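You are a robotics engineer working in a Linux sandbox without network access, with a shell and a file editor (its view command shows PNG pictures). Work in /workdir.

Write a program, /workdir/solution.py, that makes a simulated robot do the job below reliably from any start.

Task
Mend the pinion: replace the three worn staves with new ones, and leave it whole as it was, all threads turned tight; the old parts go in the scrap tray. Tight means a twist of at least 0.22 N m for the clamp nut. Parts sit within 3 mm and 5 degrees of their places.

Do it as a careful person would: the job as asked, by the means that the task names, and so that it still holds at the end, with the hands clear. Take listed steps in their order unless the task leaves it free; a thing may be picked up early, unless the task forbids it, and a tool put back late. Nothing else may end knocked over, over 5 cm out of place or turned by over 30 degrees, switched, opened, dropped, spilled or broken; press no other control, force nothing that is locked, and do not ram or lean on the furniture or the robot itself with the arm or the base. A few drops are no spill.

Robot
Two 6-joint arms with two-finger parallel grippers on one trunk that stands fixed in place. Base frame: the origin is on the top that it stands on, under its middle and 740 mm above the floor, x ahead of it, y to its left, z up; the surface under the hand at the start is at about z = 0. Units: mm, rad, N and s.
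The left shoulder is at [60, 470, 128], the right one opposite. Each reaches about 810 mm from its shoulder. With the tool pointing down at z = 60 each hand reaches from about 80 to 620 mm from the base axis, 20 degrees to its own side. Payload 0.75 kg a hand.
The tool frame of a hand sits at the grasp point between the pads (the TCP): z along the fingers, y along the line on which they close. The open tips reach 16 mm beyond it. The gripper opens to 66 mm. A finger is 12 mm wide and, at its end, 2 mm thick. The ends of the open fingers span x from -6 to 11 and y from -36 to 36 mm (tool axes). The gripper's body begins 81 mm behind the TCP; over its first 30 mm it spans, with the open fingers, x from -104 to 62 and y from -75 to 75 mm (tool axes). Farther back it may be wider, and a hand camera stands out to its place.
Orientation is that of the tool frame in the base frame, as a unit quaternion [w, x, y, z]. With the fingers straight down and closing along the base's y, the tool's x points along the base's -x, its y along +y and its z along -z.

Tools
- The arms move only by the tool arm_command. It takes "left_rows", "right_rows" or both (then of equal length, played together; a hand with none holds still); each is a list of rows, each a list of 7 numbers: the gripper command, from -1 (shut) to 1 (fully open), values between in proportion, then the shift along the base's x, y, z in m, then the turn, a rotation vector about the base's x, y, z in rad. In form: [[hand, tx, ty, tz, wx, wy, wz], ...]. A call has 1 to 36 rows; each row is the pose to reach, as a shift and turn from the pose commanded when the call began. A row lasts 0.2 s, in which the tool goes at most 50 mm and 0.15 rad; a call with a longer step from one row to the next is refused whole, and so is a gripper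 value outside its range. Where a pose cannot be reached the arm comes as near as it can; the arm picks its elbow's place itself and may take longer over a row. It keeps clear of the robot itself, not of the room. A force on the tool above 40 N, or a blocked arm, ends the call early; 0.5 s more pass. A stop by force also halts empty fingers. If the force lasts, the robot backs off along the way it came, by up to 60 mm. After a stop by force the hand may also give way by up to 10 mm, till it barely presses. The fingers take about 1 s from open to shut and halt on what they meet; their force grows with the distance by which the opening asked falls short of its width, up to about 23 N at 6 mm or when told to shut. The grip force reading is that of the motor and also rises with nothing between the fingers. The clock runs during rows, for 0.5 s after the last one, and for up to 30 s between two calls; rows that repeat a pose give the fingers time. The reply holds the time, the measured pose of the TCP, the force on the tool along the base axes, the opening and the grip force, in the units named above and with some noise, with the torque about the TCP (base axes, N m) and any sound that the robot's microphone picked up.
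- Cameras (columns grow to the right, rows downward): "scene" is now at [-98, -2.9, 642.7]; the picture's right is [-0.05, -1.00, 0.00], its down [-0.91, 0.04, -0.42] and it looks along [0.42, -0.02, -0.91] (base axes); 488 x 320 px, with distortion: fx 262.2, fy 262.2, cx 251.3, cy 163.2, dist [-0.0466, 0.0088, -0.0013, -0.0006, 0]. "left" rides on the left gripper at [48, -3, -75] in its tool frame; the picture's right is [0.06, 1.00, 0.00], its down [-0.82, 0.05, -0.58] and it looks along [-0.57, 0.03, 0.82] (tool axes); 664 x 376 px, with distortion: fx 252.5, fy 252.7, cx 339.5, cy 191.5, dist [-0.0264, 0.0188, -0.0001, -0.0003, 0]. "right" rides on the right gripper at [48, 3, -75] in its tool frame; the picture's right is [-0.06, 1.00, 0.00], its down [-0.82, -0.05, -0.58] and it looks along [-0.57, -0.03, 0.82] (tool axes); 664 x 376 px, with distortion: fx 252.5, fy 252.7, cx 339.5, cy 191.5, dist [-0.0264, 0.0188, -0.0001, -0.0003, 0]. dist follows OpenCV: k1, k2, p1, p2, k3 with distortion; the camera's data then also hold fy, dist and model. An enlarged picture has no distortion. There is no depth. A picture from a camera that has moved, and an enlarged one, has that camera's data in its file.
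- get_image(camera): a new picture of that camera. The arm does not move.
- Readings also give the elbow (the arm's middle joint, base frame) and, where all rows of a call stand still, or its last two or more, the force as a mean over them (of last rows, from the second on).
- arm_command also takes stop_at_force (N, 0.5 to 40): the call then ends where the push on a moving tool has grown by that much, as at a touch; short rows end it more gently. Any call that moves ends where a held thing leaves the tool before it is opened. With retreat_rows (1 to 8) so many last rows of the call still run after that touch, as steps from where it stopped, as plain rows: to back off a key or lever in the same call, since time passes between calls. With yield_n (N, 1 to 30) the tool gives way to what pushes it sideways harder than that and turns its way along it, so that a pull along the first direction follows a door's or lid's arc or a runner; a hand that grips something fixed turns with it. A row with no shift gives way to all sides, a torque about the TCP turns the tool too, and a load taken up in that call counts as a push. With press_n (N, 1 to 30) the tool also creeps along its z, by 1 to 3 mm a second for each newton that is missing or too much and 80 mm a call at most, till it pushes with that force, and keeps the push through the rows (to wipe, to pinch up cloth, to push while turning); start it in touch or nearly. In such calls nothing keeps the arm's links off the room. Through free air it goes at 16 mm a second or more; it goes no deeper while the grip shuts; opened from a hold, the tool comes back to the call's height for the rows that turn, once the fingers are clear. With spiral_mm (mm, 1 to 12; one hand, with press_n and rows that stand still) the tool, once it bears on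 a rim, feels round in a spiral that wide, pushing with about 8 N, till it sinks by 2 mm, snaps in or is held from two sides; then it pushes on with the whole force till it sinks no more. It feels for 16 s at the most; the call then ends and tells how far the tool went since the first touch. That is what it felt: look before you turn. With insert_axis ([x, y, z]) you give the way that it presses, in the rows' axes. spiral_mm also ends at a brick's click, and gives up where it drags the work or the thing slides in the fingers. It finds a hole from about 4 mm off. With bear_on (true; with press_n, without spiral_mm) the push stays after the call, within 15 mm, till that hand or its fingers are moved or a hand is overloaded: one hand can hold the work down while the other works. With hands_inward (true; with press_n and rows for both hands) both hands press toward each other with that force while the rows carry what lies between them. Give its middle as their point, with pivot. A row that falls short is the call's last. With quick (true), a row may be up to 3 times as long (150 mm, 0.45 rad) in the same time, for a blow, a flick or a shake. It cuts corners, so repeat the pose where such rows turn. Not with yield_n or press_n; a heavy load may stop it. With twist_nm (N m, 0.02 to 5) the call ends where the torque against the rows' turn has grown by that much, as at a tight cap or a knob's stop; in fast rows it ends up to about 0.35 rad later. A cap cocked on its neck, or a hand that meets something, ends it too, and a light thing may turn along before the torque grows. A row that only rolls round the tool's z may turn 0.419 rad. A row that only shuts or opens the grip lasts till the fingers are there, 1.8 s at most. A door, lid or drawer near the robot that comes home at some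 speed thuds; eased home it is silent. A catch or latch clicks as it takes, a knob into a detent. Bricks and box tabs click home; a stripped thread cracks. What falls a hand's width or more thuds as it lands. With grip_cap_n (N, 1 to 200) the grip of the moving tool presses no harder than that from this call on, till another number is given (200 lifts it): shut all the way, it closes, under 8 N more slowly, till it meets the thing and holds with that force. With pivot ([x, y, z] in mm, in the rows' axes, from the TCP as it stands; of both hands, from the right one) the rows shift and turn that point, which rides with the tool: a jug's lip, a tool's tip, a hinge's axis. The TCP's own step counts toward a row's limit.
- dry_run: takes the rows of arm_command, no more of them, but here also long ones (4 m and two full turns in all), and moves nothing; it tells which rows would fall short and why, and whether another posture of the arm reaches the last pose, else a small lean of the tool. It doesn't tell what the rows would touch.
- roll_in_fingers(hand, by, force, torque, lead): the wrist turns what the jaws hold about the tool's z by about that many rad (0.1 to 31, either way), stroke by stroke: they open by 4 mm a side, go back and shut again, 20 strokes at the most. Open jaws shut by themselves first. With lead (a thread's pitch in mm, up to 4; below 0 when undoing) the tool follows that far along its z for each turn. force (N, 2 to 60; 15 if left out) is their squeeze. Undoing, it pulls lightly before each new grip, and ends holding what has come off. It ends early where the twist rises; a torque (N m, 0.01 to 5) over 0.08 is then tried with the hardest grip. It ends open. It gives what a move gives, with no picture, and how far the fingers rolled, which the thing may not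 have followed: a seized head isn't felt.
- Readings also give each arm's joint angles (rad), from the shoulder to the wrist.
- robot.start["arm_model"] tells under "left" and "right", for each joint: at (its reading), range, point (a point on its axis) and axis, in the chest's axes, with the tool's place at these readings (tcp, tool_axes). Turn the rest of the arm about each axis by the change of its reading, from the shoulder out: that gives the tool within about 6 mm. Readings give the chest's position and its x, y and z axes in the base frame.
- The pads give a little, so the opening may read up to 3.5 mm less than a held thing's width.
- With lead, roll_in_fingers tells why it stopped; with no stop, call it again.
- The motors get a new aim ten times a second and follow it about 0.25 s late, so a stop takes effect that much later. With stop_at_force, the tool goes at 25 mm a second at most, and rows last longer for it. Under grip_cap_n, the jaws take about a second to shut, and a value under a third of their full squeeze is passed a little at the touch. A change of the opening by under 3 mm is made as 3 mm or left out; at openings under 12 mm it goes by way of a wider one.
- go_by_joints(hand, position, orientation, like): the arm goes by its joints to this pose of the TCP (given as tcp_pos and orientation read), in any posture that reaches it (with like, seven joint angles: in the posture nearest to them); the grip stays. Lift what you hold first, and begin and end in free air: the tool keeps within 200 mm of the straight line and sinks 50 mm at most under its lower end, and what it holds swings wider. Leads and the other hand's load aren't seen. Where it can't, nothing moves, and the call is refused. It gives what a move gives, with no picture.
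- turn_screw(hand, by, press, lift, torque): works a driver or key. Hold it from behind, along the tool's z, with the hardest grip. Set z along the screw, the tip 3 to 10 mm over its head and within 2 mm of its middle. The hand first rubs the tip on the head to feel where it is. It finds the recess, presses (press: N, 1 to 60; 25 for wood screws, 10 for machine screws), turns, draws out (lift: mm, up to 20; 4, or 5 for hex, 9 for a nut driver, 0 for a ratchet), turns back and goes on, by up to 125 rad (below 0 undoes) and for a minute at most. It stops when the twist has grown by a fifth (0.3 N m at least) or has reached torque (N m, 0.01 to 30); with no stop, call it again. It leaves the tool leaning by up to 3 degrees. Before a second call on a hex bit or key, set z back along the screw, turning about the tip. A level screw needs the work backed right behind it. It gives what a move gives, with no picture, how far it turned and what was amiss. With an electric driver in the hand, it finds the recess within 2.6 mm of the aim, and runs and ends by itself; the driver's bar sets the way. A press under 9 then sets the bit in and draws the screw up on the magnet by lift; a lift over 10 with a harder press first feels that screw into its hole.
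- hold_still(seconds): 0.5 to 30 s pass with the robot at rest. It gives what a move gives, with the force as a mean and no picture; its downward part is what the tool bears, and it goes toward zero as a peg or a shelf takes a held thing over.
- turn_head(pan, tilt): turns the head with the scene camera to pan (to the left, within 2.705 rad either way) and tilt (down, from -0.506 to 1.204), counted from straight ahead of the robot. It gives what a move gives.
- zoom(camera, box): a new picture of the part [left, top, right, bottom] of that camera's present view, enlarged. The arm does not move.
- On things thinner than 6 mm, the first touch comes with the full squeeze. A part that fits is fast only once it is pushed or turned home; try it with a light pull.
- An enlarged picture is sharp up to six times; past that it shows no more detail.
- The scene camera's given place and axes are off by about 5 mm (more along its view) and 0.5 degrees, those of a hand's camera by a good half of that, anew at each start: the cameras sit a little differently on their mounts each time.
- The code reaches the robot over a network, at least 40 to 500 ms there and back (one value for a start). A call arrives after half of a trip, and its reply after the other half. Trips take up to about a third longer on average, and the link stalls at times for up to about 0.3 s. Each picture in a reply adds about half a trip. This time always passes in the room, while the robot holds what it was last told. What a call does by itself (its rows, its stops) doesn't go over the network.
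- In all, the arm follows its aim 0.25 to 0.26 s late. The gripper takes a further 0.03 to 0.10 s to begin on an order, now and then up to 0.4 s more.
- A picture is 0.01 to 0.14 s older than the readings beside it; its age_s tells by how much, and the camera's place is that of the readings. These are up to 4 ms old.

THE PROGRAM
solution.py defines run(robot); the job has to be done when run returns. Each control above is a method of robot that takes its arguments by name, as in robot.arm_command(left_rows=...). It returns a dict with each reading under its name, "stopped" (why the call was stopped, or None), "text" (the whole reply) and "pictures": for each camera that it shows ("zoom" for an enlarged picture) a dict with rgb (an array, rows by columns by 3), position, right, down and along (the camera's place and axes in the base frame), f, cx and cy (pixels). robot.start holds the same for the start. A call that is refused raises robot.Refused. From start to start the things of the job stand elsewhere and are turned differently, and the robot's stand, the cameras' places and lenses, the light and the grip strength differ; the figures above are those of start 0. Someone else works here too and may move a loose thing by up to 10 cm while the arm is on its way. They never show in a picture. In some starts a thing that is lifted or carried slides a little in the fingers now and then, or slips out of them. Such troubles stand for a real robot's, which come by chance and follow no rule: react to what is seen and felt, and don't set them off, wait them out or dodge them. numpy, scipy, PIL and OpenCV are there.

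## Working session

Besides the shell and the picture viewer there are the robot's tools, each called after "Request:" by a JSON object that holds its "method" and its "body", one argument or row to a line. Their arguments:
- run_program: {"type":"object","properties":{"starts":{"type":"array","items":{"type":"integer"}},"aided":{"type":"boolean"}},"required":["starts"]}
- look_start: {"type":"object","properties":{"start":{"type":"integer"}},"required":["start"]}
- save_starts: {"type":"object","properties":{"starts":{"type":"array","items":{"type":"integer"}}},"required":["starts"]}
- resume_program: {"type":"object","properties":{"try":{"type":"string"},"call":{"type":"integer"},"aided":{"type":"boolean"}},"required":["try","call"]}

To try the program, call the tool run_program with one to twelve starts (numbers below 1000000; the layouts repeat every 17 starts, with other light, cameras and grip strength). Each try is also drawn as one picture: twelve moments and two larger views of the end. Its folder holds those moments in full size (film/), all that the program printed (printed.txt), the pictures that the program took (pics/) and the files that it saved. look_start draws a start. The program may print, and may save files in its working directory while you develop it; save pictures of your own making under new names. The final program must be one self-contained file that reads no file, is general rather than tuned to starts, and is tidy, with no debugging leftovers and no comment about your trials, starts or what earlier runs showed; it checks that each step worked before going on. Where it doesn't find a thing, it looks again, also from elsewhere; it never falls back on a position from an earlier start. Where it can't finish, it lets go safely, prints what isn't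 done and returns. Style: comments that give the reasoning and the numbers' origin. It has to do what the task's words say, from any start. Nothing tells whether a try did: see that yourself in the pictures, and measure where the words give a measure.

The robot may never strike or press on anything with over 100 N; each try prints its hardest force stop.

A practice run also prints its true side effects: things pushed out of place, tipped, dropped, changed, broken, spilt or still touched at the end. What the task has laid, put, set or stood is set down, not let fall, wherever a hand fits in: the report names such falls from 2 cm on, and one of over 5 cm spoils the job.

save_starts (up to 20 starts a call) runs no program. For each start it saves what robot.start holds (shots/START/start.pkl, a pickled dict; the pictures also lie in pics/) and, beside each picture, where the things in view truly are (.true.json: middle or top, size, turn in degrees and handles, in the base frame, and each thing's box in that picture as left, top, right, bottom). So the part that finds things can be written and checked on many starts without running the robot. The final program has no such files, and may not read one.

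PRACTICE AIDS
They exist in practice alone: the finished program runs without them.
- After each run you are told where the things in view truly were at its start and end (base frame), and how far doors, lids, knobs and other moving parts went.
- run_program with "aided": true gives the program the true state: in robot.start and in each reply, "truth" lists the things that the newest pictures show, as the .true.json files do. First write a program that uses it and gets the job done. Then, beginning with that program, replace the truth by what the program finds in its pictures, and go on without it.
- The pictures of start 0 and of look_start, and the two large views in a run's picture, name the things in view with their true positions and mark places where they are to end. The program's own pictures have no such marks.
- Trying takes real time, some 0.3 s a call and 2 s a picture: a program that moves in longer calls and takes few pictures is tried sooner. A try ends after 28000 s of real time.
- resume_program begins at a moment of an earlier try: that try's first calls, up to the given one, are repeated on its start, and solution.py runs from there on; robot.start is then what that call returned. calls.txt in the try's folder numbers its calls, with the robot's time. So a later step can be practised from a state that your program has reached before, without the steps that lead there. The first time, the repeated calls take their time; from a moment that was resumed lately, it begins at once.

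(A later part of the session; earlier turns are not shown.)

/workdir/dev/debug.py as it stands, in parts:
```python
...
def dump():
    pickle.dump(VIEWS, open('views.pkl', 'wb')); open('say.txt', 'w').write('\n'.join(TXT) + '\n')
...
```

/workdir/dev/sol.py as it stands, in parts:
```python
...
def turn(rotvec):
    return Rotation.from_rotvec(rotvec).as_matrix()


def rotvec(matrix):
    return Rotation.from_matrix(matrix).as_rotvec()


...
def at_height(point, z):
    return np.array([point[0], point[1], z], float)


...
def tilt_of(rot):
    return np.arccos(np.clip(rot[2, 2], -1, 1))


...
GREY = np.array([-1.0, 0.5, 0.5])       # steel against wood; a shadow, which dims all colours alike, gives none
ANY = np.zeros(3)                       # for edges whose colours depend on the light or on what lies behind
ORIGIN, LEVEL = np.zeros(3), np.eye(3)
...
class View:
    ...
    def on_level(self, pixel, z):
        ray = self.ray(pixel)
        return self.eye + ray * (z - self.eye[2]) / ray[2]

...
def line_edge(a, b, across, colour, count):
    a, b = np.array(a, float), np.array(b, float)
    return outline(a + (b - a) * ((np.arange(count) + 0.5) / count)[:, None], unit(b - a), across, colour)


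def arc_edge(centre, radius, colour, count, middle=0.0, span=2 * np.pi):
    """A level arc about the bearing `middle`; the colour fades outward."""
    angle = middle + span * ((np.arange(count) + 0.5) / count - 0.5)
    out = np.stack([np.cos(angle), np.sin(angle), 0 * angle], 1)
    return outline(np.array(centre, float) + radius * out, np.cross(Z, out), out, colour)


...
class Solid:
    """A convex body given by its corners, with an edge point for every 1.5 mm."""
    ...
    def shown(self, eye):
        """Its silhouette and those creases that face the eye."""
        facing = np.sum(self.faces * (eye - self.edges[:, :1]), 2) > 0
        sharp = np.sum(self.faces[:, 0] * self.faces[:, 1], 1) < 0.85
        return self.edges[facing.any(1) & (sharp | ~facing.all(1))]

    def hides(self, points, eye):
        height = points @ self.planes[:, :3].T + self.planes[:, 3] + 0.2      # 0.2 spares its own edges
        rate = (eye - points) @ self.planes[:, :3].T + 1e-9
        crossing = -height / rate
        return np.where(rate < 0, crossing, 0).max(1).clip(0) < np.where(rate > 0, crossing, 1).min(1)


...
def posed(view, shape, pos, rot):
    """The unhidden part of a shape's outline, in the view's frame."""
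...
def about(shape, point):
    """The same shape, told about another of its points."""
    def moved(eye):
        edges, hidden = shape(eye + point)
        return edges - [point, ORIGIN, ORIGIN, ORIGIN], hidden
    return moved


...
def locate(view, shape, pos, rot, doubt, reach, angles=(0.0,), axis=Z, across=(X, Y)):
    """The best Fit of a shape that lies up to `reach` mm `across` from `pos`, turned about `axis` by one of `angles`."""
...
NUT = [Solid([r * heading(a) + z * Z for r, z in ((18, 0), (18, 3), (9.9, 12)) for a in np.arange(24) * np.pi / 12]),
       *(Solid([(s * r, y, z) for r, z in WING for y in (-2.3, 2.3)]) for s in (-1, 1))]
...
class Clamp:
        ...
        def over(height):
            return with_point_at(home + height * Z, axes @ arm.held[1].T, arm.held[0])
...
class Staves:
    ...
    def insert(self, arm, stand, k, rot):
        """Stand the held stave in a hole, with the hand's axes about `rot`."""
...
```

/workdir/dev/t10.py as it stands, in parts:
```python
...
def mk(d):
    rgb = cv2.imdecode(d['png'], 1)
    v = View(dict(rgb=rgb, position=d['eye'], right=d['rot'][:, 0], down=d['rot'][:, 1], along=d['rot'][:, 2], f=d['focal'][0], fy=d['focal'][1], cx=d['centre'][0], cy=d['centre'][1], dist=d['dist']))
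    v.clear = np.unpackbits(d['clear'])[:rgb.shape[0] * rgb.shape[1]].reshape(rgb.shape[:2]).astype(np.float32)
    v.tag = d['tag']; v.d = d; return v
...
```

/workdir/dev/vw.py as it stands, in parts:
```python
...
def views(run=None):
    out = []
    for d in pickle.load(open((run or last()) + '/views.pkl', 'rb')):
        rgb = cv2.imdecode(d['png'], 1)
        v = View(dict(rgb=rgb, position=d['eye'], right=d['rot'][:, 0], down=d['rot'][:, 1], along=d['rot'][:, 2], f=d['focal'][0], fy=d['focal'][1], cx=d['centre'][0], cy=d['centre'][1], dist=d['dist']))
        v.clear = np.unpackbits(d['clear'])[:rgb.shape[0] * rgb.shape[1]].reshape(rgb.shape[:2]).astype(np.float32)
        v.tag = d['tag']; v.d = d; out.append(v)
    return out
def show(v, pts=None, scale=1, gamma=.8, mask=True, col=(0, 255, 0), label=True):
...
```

View /workdir/pics/m.png

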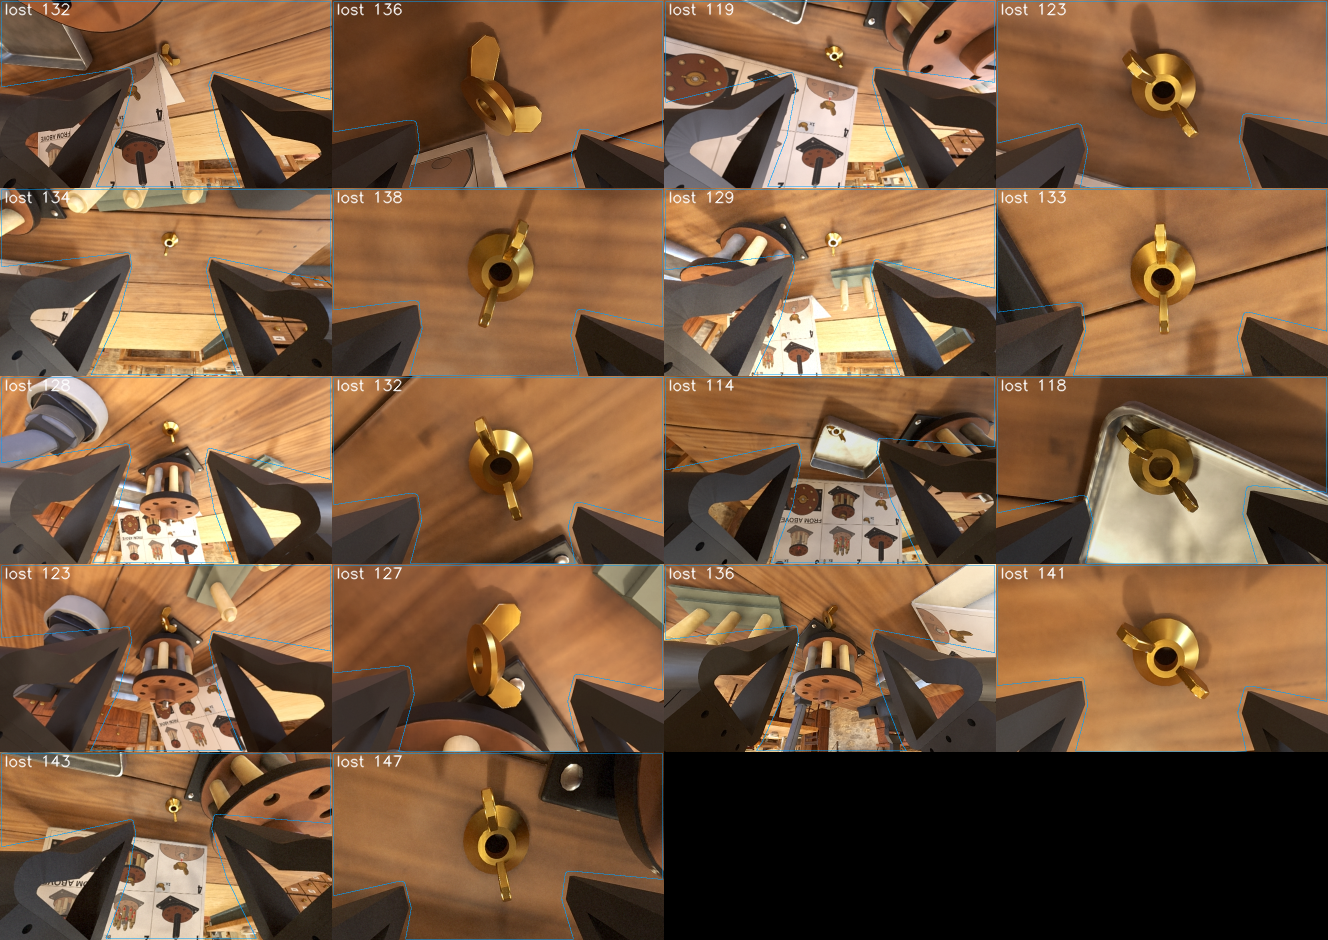

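```bash
cd /workdir; grep -n "see_nut\|comes_along\|!!\|nut_off\|seize" runs/027_start15/say.txt | cut -c1-170 | sed -n 1,60p; echo; for r in 022_start1 031_start24 027_start12 030_start0; do echo == $r; grep -B5 -A1 "!! Mishap" runs/$r/say.txt | cut -c1-190 | head -24; done
```

```text
35:[28 80s] == nut_off real 67
36:[28 80s] CHECKPOINT nut_off
39:[31 87s] FIT see_nut<find_nut [200.42  34.4  150.82] moved [ 0.47  0.42 -1.18] [-0.12 -0.15 89.53] share 0.68 n 218
88:[88 267s] FIT see_nut<find_nut [200.45  34.36 159.71] moved [ 0.03 -0.04  0.47] [-0.18 -0.47 19.05] share 0.71 n 226
92:[92 280s]   l.fingers 0 (1) seize pos [200.   34.3 182.2] lag [-0.6  0.6  1.4] w 53.30 tz 0.02 
93:[94 289s]   l.twist 2.58 (2) comes_along pos [200.2  33.5 182.5] lag [-0.4 -1.5  1.8] w 53.30 tz -0.12 
94:[95 291s]   l.lift 7.27 (1) comes_along pos [200.3  33.4 182.5] lag [-0.3 -1.7 -5.5] w 53.30 tz -0.10 
95:[96 293s]   l.lift -5.50 (1) comes_along pos [200.2  33.5 182.5] lag [-0.4 -1.5  0. ] w 53.30 tz -0.11 
96:[97 295s]   l.fingers 66.00 (1) comes_along pos [200.   34.1 182.6] lag [-0.7 -1.7 -0.3] w 65.90 tz -0.09 
98:[99 302s] FIT see_nut<find_nut [200.19  34.32 160.34] moved [-0.27 -0.03  0.63] [ -0.44   0.53 166.09] share 0.64 n 213
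102:[106 323s]   l.fingers 0 (1) seize pos [200.3  34.  181.9] lag [0.3 0.3 0.6] w 53.30 tz 0.00 
103:[108 333s]   l.twist 3.15 (2) comes_along pos [200.2  33.4 182.5] lag [-0.1 -1.6  1.2] w 53.30 tz -0.01 
104:[109 335s]   l.lift 6.68 (1) comes_along pos [200.4  33.5 182.4] lag [ 0.  -1.5 -5.6] w 53.30 tz -0.02 
105:[110 338s]   l.lift -5.65 (1) comes_along pos [200.4  33.7 182.3] lag [ 0.1 -1.3 -0.1] w 53.30 tz 0.05 
106:[111 340s]   l.fingers 66.00 (1) comes_along pos [200.4  33.7 182.3] lag [-0.4 -0.8  1. ] w 65.90 tz 0.00 
108:[113 346s] FIT see_nut<find_nut [200.31  34.3  161.27] moved [ 0.13 -0.02  0.93] [ -0.72   0.67 167.12] share 0.68 n 227
112:[117 361s]   l.fingers 0 (1) seize pos [200.3  33.8 185.3] lag [0.1 0.2 3. ] w 53.30 tz 0.02 
113:[119 370s]   l.twist 3.14 (2) comes_along pos [200.1  34.4 186. ] lag [-0.3 -0.6  3.7] w 53.30 tz 0.00 
114:[120 373s]   l.lift 9.19 (1) comes_along pos [200.1  35.  193.3] lag [-0.4  0.   1.8] w 53.30 tz 0.03 
117:[121 375s] !! Mishap the left arm was stopped: stopped in row 6 (left hand): the held thing left the tool; the commanded pose is now the measured one play<follow
123:[129 395s] FIT see_nut<find_nut [200.36  34.22 161.23] moved [ 0.05 -0.08 -0.03] [ -0.56   0.57 166.12] share 0.67 n 223
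125:[131 398s] FIT see_nut<find_nut [200.3   34.28 161.31] moved [-0.06  0.06  0.07] [ -0.65   0.79 166.47] share 0.67 n 223
129:[135 413s]   l.fingers 0 (1) seize pos [200.2  32.8 184.4] lag [ 0.  -0.8  2.1] w 53.30 tz 0.05 
132:[136 415s] !! Mishap the left arm was stopped: stopped in row 7 (left hand): the held thing left the tool; the commanded pose is now the measured one play<follow
138:[144 435s] FIT see_nut<find_nut [200.24  34.24 161.82] moved [-0.06 -0.04  0.51] [ -0.85  -0.41 132.93] share 0.63 n 213
140:[146 438s] FIT see_nut<find_nut [200.48  34.11 161.37] moved [ 0.24 -0.14 -0.45] [ -1.06  -0.5  133.11] share 0.69 n 232
144:[150 454s]   l.fingers 0 (1) seize pos [199.2  32.8 183.4] lag [-0.8 -0.9  1.1] w 53.30 tz 0.03 
147:[151 456s] !! Mishap the left arm was stopped: stopped in row 6 (left hand): the held thing left the tool; the commanded pose is now the measured one play<follow
153:[159 476s] FIT see_nut<find_nut [200.28  34.13 161.09] moved [-0.2   0.03 -0.29] [-0.68 -0.07 95.52] share 0.71 n 196
155:[161 479s] FIT see_nut<find_nut [200.23  34.13 160.91] moved [-0.05 -0.01 -0.18] [-0.69 -0.07 95.53] share 0.70 n 196
159:[165 492s]   l.fingers 0 (1) seize pos [200.6  33.8 183.9] lag [-0.3 -0.4  2. ] w 53.30 tz -0.02 
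160:[166 496s]   l.twist 1.24 (1) comes_along pos [200.2  34.5 184.3] lag [-0.2 -0.3  2.4] w 53.30 tz 0.03 
161:[167 498s]   l.lift 7.89 (1) comes_along pos [200.3  36.6 191.8] lag [-0.1  1.8  2. ] w 53.30 tz -0.05 
162:[168 501s]   l.lift 25 (1) nut_off pos [200.1  36.4 215.2] lag [-0.3  1.6  0.4] w 53.30 tz 0.04 
176:[186 550s]   l.fingers 0 (1) seize pos [202.6  32.2 150.2] lag [-0.6  0.5  0.5] w 40.70 tz -0.04 
199:[210 622s]   r.fingers 0 (1) seize pos [197.   80.9 114.9] lag [-1.3  1.1  0.6] w 18.40 tz -0.03 
220:[229 680s]   r.fingers 0 (1) seize pos [151.8  36.8 115.6] lag [-0.4  1.4  0.9] w 18.70 tz -0.03 
241:[248 737s]   r.fingers 0 (1) seize pos [232.7  -0.  115.2] lag [-0.3  0.5  0.3] w 18.40 tz 0.08 
267:[268 799s]   l.fingers 0 (1) seize pos [ 97.3 110.   94.1] lag [-0.3 -1.4  0.1] w 18.40 tz -0.03 
290:[287 848s]   l.fingers 0 (1) seize pos [ 91.4 170.7  92.5] lag [-0.9 -0.9 -1. ] w 18.40 tz 0.07 
313:[307 901s]   l.fingers 0 (1) seize pos [ 86.7 231.   93.5] lag [-0.4 -0.8 -0.2] w 18.40 tz 0.11 
333:[328 965s]   l.fingers 0 (1) seize pos [360.6 193.2  36.3] lag [ 0.4 -0.5  0.7] w 40.70 tz 0.04 
351:[346 1011s] FIT see_nut<find_nut [203.96 311.79  -0.18] moved [ 0.13  0.59 -0.18] [-0.45 -0.73 82.75] share 0.67 n 216
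355:[351 1025s]   l.fingers 0 (1) seize pos [203.9 312.2  20.6] lag [-0.8  0.5 -0.2] w 53.30 tz -0.01 
362:[359 1053s]   l.twist -3.14 (2) comes_along pos [200.7  33.8 181.6] lag [0.6 0.1 2.1] w 53.30 tz 0.14 
363:[360 1056s]   l.lift 7.56 (1) comes_along pos [200.5  33.7 181.6] lag [ 0.4  0.  -5.5] w 53.30 tz 0.00 
364:[361 1058s]   l.lift -5.50 (1) comes_along pos [200.6  33.9 181.5] lag [ 0.4  0.2 -0. ] w 53.30 tz -0.01 
365:[362 1060s]   l.fingers 66.00 (1) comes_along pos [200.3  34.5 181.8] lag [0.7 0.6 0.3] w 65.90 tz 0.01 
367:[364 1066s] FIT see_nut<find_nut [200.54  33.7  160.8 ] moved [ 0.28  0.12 -0.91] [ -0.93  -0.41 129.63] share 0.67 n 226
421:[425 1254s] FIT see_nut<find_nut [200.49  34.53 152.39] moved [-0.06  0.84 -0.36] [-0.51 -0.35 96.14] share 0.69 n 219
514:[518 1387s] FIT see_nut<find_nut [200.23  34.32 151.32] moved [-0.26 -0.21 -0.18] [ -0.48   0.64 170.49] share 0.71 n 239

== 022_start1
[124 315s]   r.place (4) stroke pos [244.6  -7.6 182.8] lag [ 0.4  0.7 -0.1] w 65.50 tz 0.04 
[125 318s]   r.fingers 0 (1) seize pos [241.9  -8.3 182.7] lag [-2.3  0.  -0.1] w 51.40 tz 0.11 
[125 318s] SEIZED [-1.12  0.   23.28] [ 0.33 -0.02  0.  ]
[126 320s] STOPPED arm_command stopped in row 4 (right hand): the held thing left the tool; the commanded pose is now the measured one
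[126 320s] TEXT arm_command ['stopped in row 4 (right hand): the held thing left the tool; the commanded pose is now the measured one']
[126 320s] !! Mishap the right arm was stopped: stopped in row 4 (right hand): the held thing left the tool; the commanded pose is now the measured one play<roll
[127 321s]   r.fingers 26.00 (1) come_clear pos [230.3  -8.3 186.7] lag [-1.8  0.2  9.6] w 26.30 tz 0.01 
--
[142 358s]   r.twist 0.93 (1) nut_off pos [244.3  -4.7 179.3] lag [-0.1  1.1 -6.3] w 35.10 tz -0.13 
[143 360s]   r.fingers 66.00 (1) nut_off pos [244.5  -7.  180.5] lag [ 0.1 -1.3 -5. ] w 65.90 tz -0.02 
[144 362s]   r.roll 0.64 (1) stroke pos [244.3  -5.9 180.7] lag [ 0.  -0.2 -4.8] w 65.90 tz -0.11 
[148 374s]   r.place (4) stroke pos [242.9  -7.9 188.3] lag [-0.1  0.2  1.7] w 65.90 tz -0.04 
[149 376s]   r.fingers 0 (1) seize pos [240.7  -8.1 188.3] lag [-2.3 -0.   1.6] w 0.00 tz -0.03 
[149 376s] !! Mishap the fingers shut to 0 mm, not to 53 seize<_g
[150 378s]   r.fingers 26.00 (1) come_clear pos [241.5  -7.7 188.9] lag [-1.5  0.4  2.2] w 25.90 tz -0.07 
== 031_start24
[102 295s]   l.fingers 0 (1) seize pos [195.9  42.4 181.9] lag [-0.6  1.1  0.8] w 53.20 tz -0.01 
[104 305s]   l.twist 3.14 (2) comes_along pos [195.3  40.7 182.8] lag [-1.5 -1.9  1.7] w 53.20 tz -0.06 
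[105 307s]   l.lift 7.16 (1) comes_along pos [195.9  42.9 187.2] lag [-1.   0.3 -1.1] w 53.20 tz -0.16 
[106 309s] STOPPED arm_command stopped in row 5 (left hand): the held thing left the tool; the commanded pose is now the measured one
[106 309s] TEXT arm_command ['stopped in row 5 (left hand): the held thing left the tool; the commanded pose is now the measured one']
[106 309s] !! Mishap the left arm was stopped: stopped in row 5 (left hand): the held thing left the tool; the commanded pose is now the measured one play<follow
[108 313s]   l.fingers 26.00 (1) come_clear pos [197.   42.4 207.1] lag [ 0.1  0.8 11.9] w 26.00 tz -0.06 
--
[134 382s] DROPPED nut [('clamp nut', [271.0, 97.0, 9.0], 123, -143.0)] []
[135 390s]   l.travel (1) look_round pos [339.4 148.3 169. ] lag [-0.2 -1.3  1.3] w 66.00 tz 0.05 
[137 395s]   l.travel (1) look_round pos [256.5 181.2 169. ] lag [-0.8 -1.   1.4] w 66.00 tz 0.07 
[139 401s] STOPPED arm_command stopped in row 23 (left hand): the force on the tool passed its limit at 46 N (the readings are from after the stop); the commanded pose is now the measured on
[139 401s] TEXT arm_command ['stops so far: 1, the hardest at 46 N', 'stopped in row 23 (left hand): the force on the tool passed its limit at 46 N (the readings are from after the stop); th
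[139 401s] !! Mishap the left arm was stopped: stopped in row 23 (left hand): the force on the tool passed its limit at 46 N (the readings are from after the stop); the commanded pose is now
[139 401s] Traceback (most recent call last):
== 027_start12
[177 437s] OBLONG tray [ 275. -237.    0.] 120.00
[177 437s] GRIP right [290.22  92.64  28.  ] [107.45 -17.19]
[178 445s]   r.travel (1) take pos [290.9  87.9 146.1] lag [-1.1  0.7 -2.5] w 26.00 tz -0.03 
[179 445s] FIT take<scrap [290.48  92.87  26.97] moved [ 0.27  0.23 -1.03] [ 0.09 -0.32 -0.  ] share 0.83 n 93
[182 451s]   r.place (3) take pos [292.2  87.1 143.5] lag [ 0.2 -0.1 -0.4] w 26.00 tz -0.01 
[183 454s] !! Mishap something is in the way of the right hand lower<_g
[184 455s]   r.fingers 34.00 (1) come_clear pos [291.5  88.5 121. ] lag [-0.3  1.2  8.4] w 34.00 tz 0.11 
[185 458s]   r.glide (1) come_clear pos [291.4  87.4 141.8] lag [-0.3  0.1 -0.8] w 34.00 tz 0.08 
[185 458s] GRIP right [290.22  92.64  28.  ] [107.45 -17.19]
[186 460s]   r.travel (1) take pos [291.9  85.8 155.3] lag [-0.  -1.4  6.7] w 26.00 tz 0.01 
[187 460s] FIT take<scrap [290.49  92.52  27.86] moved [ 0.27 -0.12 -0.14] [-0.02 -0.33  0.  ] share 0.84 n 94
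[191 469s]   r.place (4) take pos [291.6  86.5 144.1] lag [-0.1 -0.3 -0.6] w 26.00 tz 0.00 
[192 472s] !! Mishap something is in the way of the right hand lower<_g
[193 473s]   r.fingers 34.20 (1) come_clear pos [291.5  88.4 117.4] lag [-0.2  1.3  3.9] w 34.20 tz -0.05 
--
[314 767s]   l.place (1) come_down pos [443.2 211.9  63.9] lag [0. 0. 0.] w 66.00 tz -0.02 
[315 770s]   l.lower (1) come_down pos [443.  209.7  36.8] lag [-0.4 -1.6  0.5] w 66.00 tz 0.02 
[316 772s]   l.fingers 0 (1) seize pos [443.2 210.5  36.5] lag [-0.2 -0.8  0.1] w 41.10 tz 0.04 
[317 774s] STOPPED arm_command stopped in row 5 (left hand): the held thing left the tool; the commanded pose is now the measured one
[317 774s] TEXT arm_command ['stopped in row 5 (left hand): the held thing left the tool; the commanded pose is now the measured one']
[317 774s] !! Mishap the left arm was stopped: stopped in row 5 (left hand): the held thing left the tool; the commanded pose is now the measured one play<follow
[318 776s]   l.fingers 26.00 (1) come_clear pos [443.2 210.9 136. ] lag [ 2.8 -1.  12.4] w 26.00 tz -0.02 
== 030_start0
[130 351s]   l.place (3) come_down pos [195.6  42.7 177. ] lag [ 0.1  0.1 -0.1] w 66.00 tz 0.03 
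[131 354s]   l.lower (1) come_down pos [196.5  40.5 148.8] lag [ 1.2 -1.8 -0.5] w 66.00 tz 0.02 
[132 356s]   l.fingers 0 (1) seize pos [197.3  41.6 148.7] lag [ 2.  -0.8 -0.7] w 40.80 tz -0.01 
[135 366s] STOPPED arm_command stopped in row 9 (left hand): the held thing left the tool; the commanded pose is now the measured one
[135 366s] TEXT arm_command ['stopped in row 9 (left hand): the held thing left the tool; the commanded pose is now the measured one']
[135 366s] !! Mishap the left arm was stopped: stopped in row 9 (left hand): the held thing left the tool; the commanded pose is now the measured one play<follow
[137 369s]   l.fingers 26.00 (1) come_clear pos [160.8 160.9 219.9] lag [ 0.4 -0.9  7.6] w 26.00 tz -0.10 
```

```bash
cd /workdir; cp -r dev/src dev/src_031; cat > dev/t17.py <<'E'
import sys, json, time; sys.path.insert(0,'/workdir/dev')
from vw import *
from t10 import mk
from multiprocessing import Pool
LEAFLET = Solid([(x, y, z) for x, z in ((-96, 0), (96, 0), (0, 265)) for y in (-210, 210)])
def leaflet_shape(eye):
    edges = LEAFLET.shown(eye)[::6].copy()
    return edges, np.zeros(len(edges), bool)
def face_shape(eye):
    a, b, c, d = (-96, 210, 0), (-96, -210, 0), (0, -210, 265), (0, 210, 265)
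    edges = np.vstack([line_edge(a, b, -X, GREY, 40), line_edge(b, c, -Y, GREY, 30), line_edge(c, d, Z, GREY, 40), line_edge(d, a, Y, GREY, 30)])
    return edges, np.zeros(len(edges), bool)
def one(item):
    run, d = item
    n = int(run.split('start')[1]) % 17
    t = json.load(open(f'shots/{n}/pics/000_scene.true.json')); t = t if isinstance(t, list) else t['things']
    t = [x for x in t if 'leaflet' in x['name']]
    v = mk(d); t0 = time.time()
    f = locate(v, face_shape, np.array([550., 0, 0]), LEVEL, [15, 15, 3, .01, .01, .1], 400, np.radians(np.arange(-30, 31, 5)))
    return run, d['call'], f.pos, np.degrees(rotvec(f.rot)), round(f.share, 2), f.count, [(x['centre'], x['yaw'] + 90) for x in t], round(time.time() - t0, 1)
if __name__ == '__main__':
    L = []
    for r in sorted(glob.glob('runs/027_*') + glob.glob('runs/031_*') + glob.glob('runs/022_*')):
        O = [d for d in pickle.load(open(r + '/views.pkl', 'rb')) if d['tag'] == 'overview']
        L += [(r, d) for d in O[:1] + O[-1:]]
    pickle.dump(L, open('/tmp/over.pkl', 'wb'))
    for r in Pool(2).map(one, L): print(*r)
E
python3 dev/t17.py
```

```text
runs/027_start10 8 [ 495.61 -205.45    4.64] [ 0.57  0.65 -1.09] 0.62 87 [([501.0, -204.0, 133.0], -2.0)] 0.3
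runs/027_start10 209 [ 495.65 -205.6     4.58] [ 0.55  0.58 -1.15] 0.61 86 [([501.0, -204.0, 133.0], -2.0)] 0.2
runs/027_start12 8 [ 598.36 -224.54   -0.16] [-0.05 -0.04 -0.37] 0.56 79 [([551.0, -229.0, 133.0], 0.0)] 0.2
runs/027_start12 248 [437.75 254.13 -17.14] [-0.09 -4.23 -0.2 ] 0.61 86 [([551.0, -229.0, 133.0], 0.0)] 0.2
runs/027_start13 8 [332.19 244.81   3.87] [-0.07  1.4   0.85] 0.56 78 [([482.0, -146.0, 133.0], -1.0)] 0.2
runs/027_start13 210 [332.23 243.75   4.51] [0.1  1.26 0.99] 0.55 77 [([482.0, -146.0, 133.0], -1.0)] 0.2
runs/027_start14 8 [ 629.   -195.65    4.18] [ -0.05   0.04 -10.98] 0.49 68 [] 0.3
runs/027_start14 215 [ 629.35 -195.98    4.06] [ -0.1   -0.01 -11.07] 0.45 63 [] 0.2
runs/027_start15 8 [332.04 333.27   6.29] [ 0.03  2.25 -0.52] 0.59 82 [([443.0, -132.0, 133.0], 5.0)] 0.2
runs/027_start15 261 [332.   368.02   7.11] [-0.19  2.02 -0.63] 0.55 77 [([443.0, -132.0, 133.0], 5.0)] 0.2
runs/027_start16 8 [ 596.15 -268.64    4.03] [-0.96  0.17  1.07] 0.49 68 [([545.0, -263.0, 133.0], 4.0)] 0.2
runs/027_start16 205 [ 595.16 -268.85    4.32] [-1.08  0.25  0.88] 0.52 73 [([545.0, -263.0, 133.0], 4.0)] 0.2
runs/027_start4 8 [ 566.47 -238.52    1.73] [ 0.18  0.25 -8.77] 0.54 76 [([536.0, -228.0, 133.0], -10.0)] 0.2
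runs/027_start4 218 [ 568.6  -238.69    0.91] [ 0.13  0.12 -8.85] 0.57 80 [([536.0, -228.0, 133.0], -10.0)] 0.2
runs/027_start5 8 [ 586.89 -188.15    6.71] [-0.06  0.47 -1.47] 0.57 80 [([544.0, -191.0, 133.0], -1.0)] 0.2
runs/027_start5 193 [ 596.07 -188.04    2.91] [-0.08  0.08 -1.64] 0.58 81 [([544.0, -191.0, 133.0], -1.0)] 0.2
runs/027_start6 8 [319.98 318.98   4.33] [0.02 1.46 0.69] 0.59 82 [([453.0, -101.0, 133.0], -1.0)] 0.2
runs/027_start6 212 [318.13 371.99   6.3 ] [-0.31  1.25  0.15] 0.58 81 [([453.0, -101.0, 133.0], -1.0)] 0.2
runs/027_start7 8 [ 521.05 -210.3     3.34] [-0.15  0.41 -4.87] 0.61 85 [([474.0, -215.0, 133.0], -4.0)] 0.2
runs/027_start7 236 [ 522.09 -210.29    3.07] [-0.09  0.3  -4.81] 0.59 83 [([474.0, -215.0, 133.0], -4.0)] 0.2
runs/027_start8 8 [373.76 252.85  -1.64] [-0.06 -0.73  0.09] 0.51 71 [] 0.2
runs/027_start8 223 [ 595.61 -145.8     0.67] [-0.26  0.05  9.83] 0.5 70 [] 0.2
runs/027_start9 8 [ 639.1  -175.53    5.47] [-0.36  0.24  1.03] 0.61 85 [([582.0, -183.0, 133.0], 2.0)] 0.2
runs/027_start9 217 [ 638.35 -175.92    5.81] [-0.45  0.27  0.88] 0.61 85 [([582.0, -183.0, 133.0], 2.0)] 0.2
runs/031_start17 8 [ 447.75 -204.01    6.87] [0.68 1.09 0.66] 0.61 85 [([459.0, -210.0, 133.0], 0.0)] 0.2
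runs/031_start17 155 [ 514.88 -210.87    6.76] [-0.02  0.65 -4.87] 0.59 83 [([459.0, -210.0, 133.0], 0.0)] 0.2
runs/031_start18 8 [ 552.44 -277.63    5.51] [ -0.28   0.3  -11.16] 0.55 77 [([510.0, -273.0, 133.0], -11.0)] 0.2
runs/031_start18 144 [ 551.16 -277.41    6.12] [ -0.27   0.39 -11.06] 0.57 80 [([510.0, -273.0, 133.0], -11.0)] 0.2
runs/031_start19 8 [ 405.95 -136.83   -0.01] [ 0.28  0.16 -6.24] 0.51 72 [([401.0, -137.0, 133.0], -6.0)] 0.2
runs/031_start19 159 [ 405.75 -137.01    0.32] [ 0.28  0.13 -6.22] 0.51 71 [([401.0, -137.0, 133.0], -6.0)] 0.2
runs/031_start20 8 [ 520.06 -148.95   -0.39] [0.32 0.04 3.63] 0.56 78 [([511.0, -145.0, 133.0], 3.0)] 0.2
runs/031_start20 155 [328.12 244.88   7.92] [-0.13  1.89 -0.03] 0.59 82 [([511.0, -145.0, 133.0], 3.0)] 0.2
runs/031_start21 8 [ 581.25 -240.2     5.11] [ -0.16   0.07 -11.22] 0.58 81 [([536.0, -228.0, 133.0], -10.0)] 0.2
runs/031_start21 154 [387.31 309.84  -5.12] [ 0.55 -1.29 -0.19] 0.57 80 [([536.0, -228.0, 133.0], -10.0)] 0.2
runs/031_start22 8 [377.72 276.64  -5.25] [ 0.72 -2.24  0.49] 0.58 81 [([544.0, -191.0, 133.0], -1.0)] 0.2
runs/031_start22 137 [379.08 229.26  -8.09] [ 0.32 -1.9   0.17] 0.56 79 [([544.0, -191.0, 133.0], -1.0)] 0.2
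runs/031_start23 8 [313.77 286.71   9.32] [-0.42  2.14 -0.35] 0.54 76 [([453.0, -101.0, 133.0], -1.0)] 0.2
runs/031_start23 146 [313.39 292.97  12.02] [0.13 1.58 0.21] 0.51 72 [([453.0, -101.0, 133.0], -1.0)] 0.2
runs/031_start24 8 [ 518.16 -215.4     6.4 ] [-0.41  0.51 -4.58] 0.56 78 [([474.0, -215.0, 133.0], -4.0)] 0.2
runs/031_start24 134 [ 518.47 -215.36    6.19] [-0.39  0.5  -4.56] 0.56 78 [([474.0, -215.0, 133.0], -4.0)] 0.2
runs/031_start25 8 [383.26 258.33  -7.26] [-0.2  -1.16  0.56] 0.54 76 [] 0.2
runs/031_start25 163 [ 586.05 -144.03    5.13] [-1.02  0.31  8.7 ] 0.51 71 [] 0.2
runs/031_start26 8 [ 611.21 -179.13    3.88] [-0.09  0.34  1.06] 0.59 82 [([582.0, -183.0, 133.0], 2.0)] 0.2
runs/031_start26 163 [ 611.2  -179.4     3.91] [-0.14  0.32  0.97] 0.57 80 [([582.0, -183.0, 133.0], 2.0)] 0.2
```

```bash
cd /workdir; python3 - <<'E'
import sys; sys.path.insert(0,'dev')
from vw import *
from t10 import mk
L=pickle.load(open('/tmp/over.pkl','rb'))
D={r:d for r,d in L if d['call']==8}
# corners read off the 1.4x sheet
for r,off,cs in (('runs/031_start17',(0,0),[(351,202),(523,200),(552,69),(351,68)]),('runs/031_start26',(683,448),[(1027,621),(1162,619),(1185,507),(1024,507)]),('runs/031_start19',(0,448),[(320,658),(486,673),(521,548),(324,533)])):
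    v=mk(D[r]); print(r,v.eye)
    for i,c in enumerate(cs):
        px=(np.array(c)-off+.5)/1.4-.5
        print('  ',v.on_level(px,0 if i<2 else 265).round(), v.on_level(px,0 if i<2 else 230).round())
E
```

```text
runs/031_start17 [-91.9  -0.1 648.2]
   [355.   2.   0.] [355.   2.   0.]
   [ 362. -439.    0.] [ 362. -439.    0.]
   [ 507. -416.  265.] [ 562. -455.  230.]
   [502.   1. 265.] [556.   1. 230.]
runs/031_start26 [-91.8   0.1 648.3]
   [474.  25.   0.] [474.  25.   0.]
   [ 484. -390.    0.] [ 484. -390.    0.]
   [ 623. -379.  265.] [ 688. -414.  230.]
   [613.  28. 265.] [678.  31. 230.]
runs/031_start19 [-91.8   0.  648.3]
   [338.  87.   0.] [338.  87.   0.]
   [ 291. -355.    0.] [ 291. -355.    0.]
   [ 445. -361.  265.] [ 494. -394.  230.]
   [490.  62. 265.] [543.  67. 230.]
```

```bash
cd /workdir; sed -i 's/(0, -210, 265), (0, 210, 265)/(45, -210, 265), (45, 210, 265)/' dev/t17.py; python3 dev/t17.py
```

```text
runs/027_start10 8 [ 494.07 -205.2     5.74] [ 0.44  1.49 -0.84] 0.96 134 [([501.0, -204.0, 133.0], -2.0)] 0.3
runs/027_start10 209 [ 494.04 -205.2     5.74] [ 0.45  1.5  -0.84] 0.97 136 [([501.0, -204.0, 133.0], -2.0)] 0.2
runs/027_start12 8 [ 547.52 -222.      0.86] [0.47 1.18 0.64] 0.93 130 [([551.0, -229.0, 133.0], 0.0)] 0.2
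runs/027_start12 248 [ 547.46 -222.02    0.74] [0.47 1.27 0.56] 0.96 135 [([551.0, -229.0, 133.0], 0.0)] 0.2
runs/027_start13 8 [ 489.03 -150.65    7.1 ] [-0.32  1.52 -0.7 ] 0.96 135 [([482.0, -146.0, 133.0], -1.0)] 0.2
runs/027_start13 210 [ 489.02 -150.67    7.1 ] [-0.32  1.52 -0.71] 0.96 134 [([482.0, -146.0, 133.0], -1.0)] 0.2
runs/027_start14 8 [ 581.31 -186.09    4.05] [ 0.88  1.01 -9.15] 0.99 139 [] 0.3
runs/027_start14 215 [ 581.38 -186.19    4.01] [ 0.81  0.99 -9.19] 0.96 134 [] 0.2
runs/027_start15 8 [ 439.12 -138.65   14.05] [0.16 1.72 4.54] 0.91 128 [([443.0, -132.0, 133.0], 5.0)] 0.2
runs/027_start15 261 [ 438.95 -138.7    14.08] [0.17 1.74 4.57] 0.98 137 [([443.0, -132.0, 133.0], 5.0)] 0.2
runs/027_start16 8 [ 537.53 -262.76    9.09] [0.2  1.49 3.39] 0.85 119 [([545.0, -263.0, 133.0], 4.0)] 0.2
runs/027_start16 205 [ 537.48 -262.63    9.21] [0.2  1.43 3.39] 0.89 125 [([545.0, -263.0, 133.0], 4.0)] 0.2
runs/027_start4 8 [ 530.7  -233.48   -4.3 ] [ 0.2   0.87 -8.93] 0.94 132 [([536.0, -228.0, 133.0], -10.0)] 0.2
runs/027_start4 218 [ 530.68 -233.48   -4.3 ] [ 0.22  0.88 -8.9 ] 0.96 134 [([536.0, -228.0, 133.0], -10.0)] 0.2
runs/027_start5 8 [ 546.57 -185.89    3.64] [ 0.44  0.96 -0.5 ] 0.97 136 [([544.0, -191.0, 133.0], -1.0)] 0.2
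runs/027_start5 193 [ 546.34 -185.78    3.79] [ 0.49  1.02 -0.46] 0.99 138 [([544.0, -191.0, 133.0], -1.0)] 0.2
runs/027_start6 8 [ 452.1  -101.24    1.91] [0.22 1.45 1.05] 0.98 137 [([453.0, -101.0, 133.0], -1.0)] 0.2
runs/027_start6 212 [ 452.17 -101.3     1.66] [0.16 1.53 0.99] 0.99 139 [([453.0, -101.0, 133.0], -1.0)] 0.2
runs/027_start7 8 [ 475.14 -205.26    2.73] [ 0.68  1.18 -3.21] 0.99 139 [([474.0, -215.0, 133.0], -4.0)] 0.2
runs/027_start7 236 [ 475.13 -205.31    2.88] [ 0.69  1.14 -3.21] 0.98 137 [([474.0, -215.0, 133.0], -4.0)] 0.2
runs/027_start8 8 [ 521.79 -154.26   14.36] [ 0.04  1.51 10.59] 0.89 125 [] 0.2
runs/027_start8 223 [ 521.79 -154.22   14.3 ] [ 0.04  1.48 10.57] 0.89 125 [] 0.2
runs/027_start9 8 [ 583.32 -174.      8.64] [0.66 1.1  2.87] 0.89 125 [([582.0, -183.0, 133.0], 2.0)] 0.2
runs/027_start9 217 [ 583.38 -174.05    8.51] [0.66 1.07 2.84] 0.87 122 [([582.0, -183.0, 133.0], 2.0)] 0.2
runs/031_start17 8 [ 447.01 -205.03    7.45] [0.26 1.73 0.66] 0.93 130 [([459.0, -210.0, 133.0], 0.0)] 0.2
runs/031_start17 155 [ 465.88 -206.75    7.82] [ 0.49  1.52 -3.79] 0.97 136 [([459.0, -210.0, 133.0], 0.0)] 0.2
runs/031_start18 8 [ 502.68 -267.62    6.92] [ 0.35  1.25 -9.91] 0.99 138 [([510.0, -273.0, 133.0], -11.0)] 0.2
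runs/031_start18 144 [ 502.61 -267.5     7.2 ] [ 0.37  1.21 -9.84] 1.0 140 [([510.0, -273.0, 133.0], -11.0)] 0.2
runs/031_start19 8 [ 396.23 -134.18   14.24] [ 0.22  1.75 -6.28] 0.99 138 [([401.0, -137.0, 133.0], -6.0)] 0.2
runs/031_start19 159 [ 396.3  -134.22   14.2 ] [ 0.17  1.7  -6.3 ] 0.96 135 [([401.0, -137.0, 133.0], -6.0)] 0.2
runs/031_start20 8 [ 504.75 -150.89   17.75] [-0.07  1.56  3.35] 0.94 132 [([511.0, -145.0, 133.0], 3.0)] 0.2
runs/031_start20 155 [ 504.58 -150.82   17.74] [-0.05  1.57  3.37] 0.96 135 [([511.0, -145.0, 133.0], 3.0)] 0.2
runs/031_start21 8 [ 530.27 -230.98    6.34] [ 0.51  1.29 -9.93] 0.99 138 [([536.0, -228.0, 133.0], -10.0)] 0.2
runs/031_start21 154 [ 530.36 -231.04    6.3 ] [ 0.5   1.26 -9.91] 0.98 137 [([536.0, -228.0, 133.0], -10.0)] 0.2
runs/031_start22 8 [ 539.13 -193.54    0.89] [ 0.65  0.82 -0.14] 0.79 111 [([544.0, -191.0, 133.0], -1.0)] 0.2
runs/031_start22 137 [ 538.95 -193.44    0.97] [ 0.68  0.95 -0.11] 0.84 118 [([544.0, -191.0, 133.0], -1.0)] 0.2
runs/031_start23 8 [442.64 -94.9    5.3 ] [0.5  1.95 0.12] 0.97 136 [([453.0, -101.0, 133.0], -1.0)] 0.2
runs/031_start23 146 [442.73 -94.99   5.21] [0.44 1.97 0.03] 0.99 138 [([453.0, -101.0, 133.0], -1.0)] 0.2
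runs/031_start24 8 [ 472.28 -211.12    5.24] [ 0.27  1.54 -3.44] 0.98 137 [([474.0, -215.0, 133.0], -4.0)] 0.2
runs/031_start24 134 [ 472.24 -211.11    5.23] [ 0.27  1.54 -3.46] 0.99 139 [([474.0, -215.0, 133.0], -4.0)] 0.2
runs/031_start25 8 [ 532.51 -147.98    8.61] [-0.12  1.27 10.77] 0.86 120 [] 0.2
runs/031_start25 163 [ 532.48 -148.04    8.68] [-0.14  1.28 10.75] 0.87 122 [] 0.2
runs/031_start26 8 [ 573.9  -175.72   -0.91] [1.07 0.8  3.37] 0.94 131 [([582.0, -183.0, 133.0], 2.0)] 0.2
runs/031_start26 163 [ 573.97 -176.02   -0.96] [0.97 0.8  3.25] 0.94 131 [([582.0, -183.0, 133.0], 2.0)] 0.2
```

```bash
cd /workdir; cat > dev/t18.py <<'E'
import sys, json, time; sys.path.insert(0,'/workdir/dev')
from vw import *
from t10 import mk
from multiprocessing import Pool
def nut_shape(eye):
    edges = np.vstack([solid.shown(eye) for solid in NUT] + [arc_edge(z * Z, 5.8, ANY, 30) for z in (0, 12)])
    return edges, np.any([solid.hides(edges[:, 0], eye) for solid in NUT], 0)
MID = 12 * Z
def one(item):
    run, d = item
    rng = np.random.default_rng(d['call'])
    v = mk(d); far = v.focal[0] < 300; out = []
    reach = 60 if far else 22
    place = at_height(d['place'] + rng.uniform(-.7, .7, 3) * reach, 0)
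    for rest, z, n in ((LEVEL, 12, 18), (turn(2.13 * X), 9, 36)):
        t0 = time.time()
        f = locate(v, about(nut_shape, MID), place + z * Z, rest, [3, 3, 3, .1, .1, .1] if n == 36 else [3, 3, 3, .01, .01, .1], reach, np.radians(np.arange(n) * 10))
        out.append((f, time.time() - t0))
    t = [x for x in d['truth'] if 'nut' in x['name']][0]
    best = max(out, key=lambda o: o[0].count)[0]
    return show(v, posed(v, about(nut_shape, MID), best.pos, best.rot), .5 if far else .5), f"{run[-7:]} {d['call']} {'far' if far else 'near'} tilt {t['tilt']} " + ' | '.join(f"{(f.pos - d['place']).round(0)} t{np.degrees(tilt_of(f.rot)):.0f} {f.share:.2f} n{f.count} {s:.1f}s" for f, s in out)
if __name__ == '__main__':
    L = [(r, d) for r, d in pickle.load(open('/tmp/lost.pkl', 'rb')) if d['tag'] == 'lost' and d['name'] == 'nut']
    R = Pool(2).map(one, L)
    for r in R: print(r[1])
E
python3 dev/t18.py
```

```text
start17 132 far tilt 123 [ -9. -10.  -3.] t1 0.46 n150 0.4s | [ 1. -1.  1.] t128 0.63 n199 0.5s
start17 134 far tilt 123 [10. -7.  4.] t0 0.41 n139 0.3s | [ 2.  1. -3.] t123 0.66 n194 0.5s
start17 136 near tilt 123 [ 10. -12.   0.] t2 0.33 n112 0.3s | [ 1.  2. -2.] t123 0.57 n182 0.5s
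start18 119 far tilt 0 [-0.  1. -3.] t0 0.71 n235 0.3s | [-1.  4. -6.] t120 0.44 n142 0.5s
start18 121 far tilt 0 [-0.  0. -3.] t0 0.72 n243 0.4s | [ 8.  6. -6.] t128 0.42 n130 0.5s
start18 123 near tilt 0 [-0.  1. -2.] t1 0.75 n247 0.3s | [-0.  6. -4.] t122 0.31 n94 0.4s
start19 134 far tilt 0 [-3.  1. -2.] t0 0.75 n257 0.3s | [-2. -3. -4.] t116 0.46 n149 0.5s
start19 136 far tilt 0 [-4.  2. -2.] t1 0.70 n227 0.3s | [-1. -8. -2.] t124 0.52 n170 0.4s
start19 138 near tilt 0 [-4.  1. -2.] t0 0.71 n238 0.3s | [-3. 11. -5.] t125 0.37 n108 0.4s
start20 129 far tilt 0 [-1.  0. -3.] t0 0.72 n251 0.3s | [-29. -55.  -5.] t117 0.68 n227 0.5s
start20 131 far tilt 0 [-1.  1. -4.] t0 0.72 n237 0.3s | [70. 42. -2.] t129 0.62 n204 0.5s
start20 133 near tilt 0 [-1.  0. -1.] t1 0.53 n175 0.3s | [-1. 11. -8.] t119 0.41 n125 0.4s
start21 128 far tilt 0 [ 1.  2. -3.] t1 0.73 n248 0.3s | [11.  1. -4.] t124 0.42 n130 0.5s
start21 130 far tilt 0 [ 0. -2. -5.] t1 0.73 n235 0.3s | [-9. -2. -5.] t120 0.48 n159 0.5s
start21 132 near tilt 0 [ 1.  1. -1.] t1 0.72 n242 0.3s | [ 8.  1. -3.] t123 0.37 n112 0.5s
start22 114 far tilt 0 [  9.   1. -13.] t1 0.52 n171 0.3s | [ -1. -16. -12.] t123 0.52 n150 0.4s
start22 116 far tilt 0 [ 0.  0. -3.] t1 0.64 n217 0.3s | [-10. -17.  -6.] t120 0.46 n146 0.5s
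start22 118 near tilt 0 [-1. -1. -2.] t1 0.75 n237 0.3s | [-5. -2. -6.] t121 0.42 n122 0.4s
start23 123 far tilt 113 [ 15. -11.   0.] t0 0.46 n153 0.3s | [16. -6. -5.] t121 0.52 n161 0.4s
start23 125 far tilt 113 [  7. -16.  -1.] t0 0.44 n147 0.3s | [-0. -3. -1.] t116 0.75 n227 0.5s
start23 127 near tilt 113 [ 1. -8.  1.] t1 0.28 n93 0.3s | [ 1. -0. -1.] t113 0.63 n190 0.4s
start24 136 far tilt 123 [-14.  -9.   0.] t0 0.51 n170 0.3s | [-3.  1. -3.] t123 0.73 n213 0.4s
start24 138 far tilt 123 [-2.  8.  6.] t0 0.47 n157 0.3s | [-2.  2. -0.] t122 0.74 n189 0.5s
start25 137 far tilt 0 [ 0.  1. -3.] t0 0.70 n227 0.3s | [ 0.  9. -3.] t118 0.49 n145 0.4s
start25 139 far tilt 0 [-0.  1. -2.] t0 0.69 n238 0.3s | [ 1.  3. -7.] t118 0.44 n133 0.5s
start25 141 near tilt 0 [1. 2. 1.] t1 0.76 n240 0.3s | [-6.  4. -4.] t120 0.32 n100 0.4s
start26 143 far tilt 0 [ 1. -0. -2.] t0 0.74 n256 0.3s | [-13.   0.  -3.] t116 0.50 n140 0.5s
start26 145 far tilt 0 [ 1.  1. -5.] t1 0.73 n238 0.3s | [-53.  42.  -6.] t124 0.54 n170 0.5s
start26 147 near tilt 0 [ 1. -0. -2.] t1 0.72 n224 0.3s | [-2.  3. -5.] t123 0.41 n120 0.4s
```

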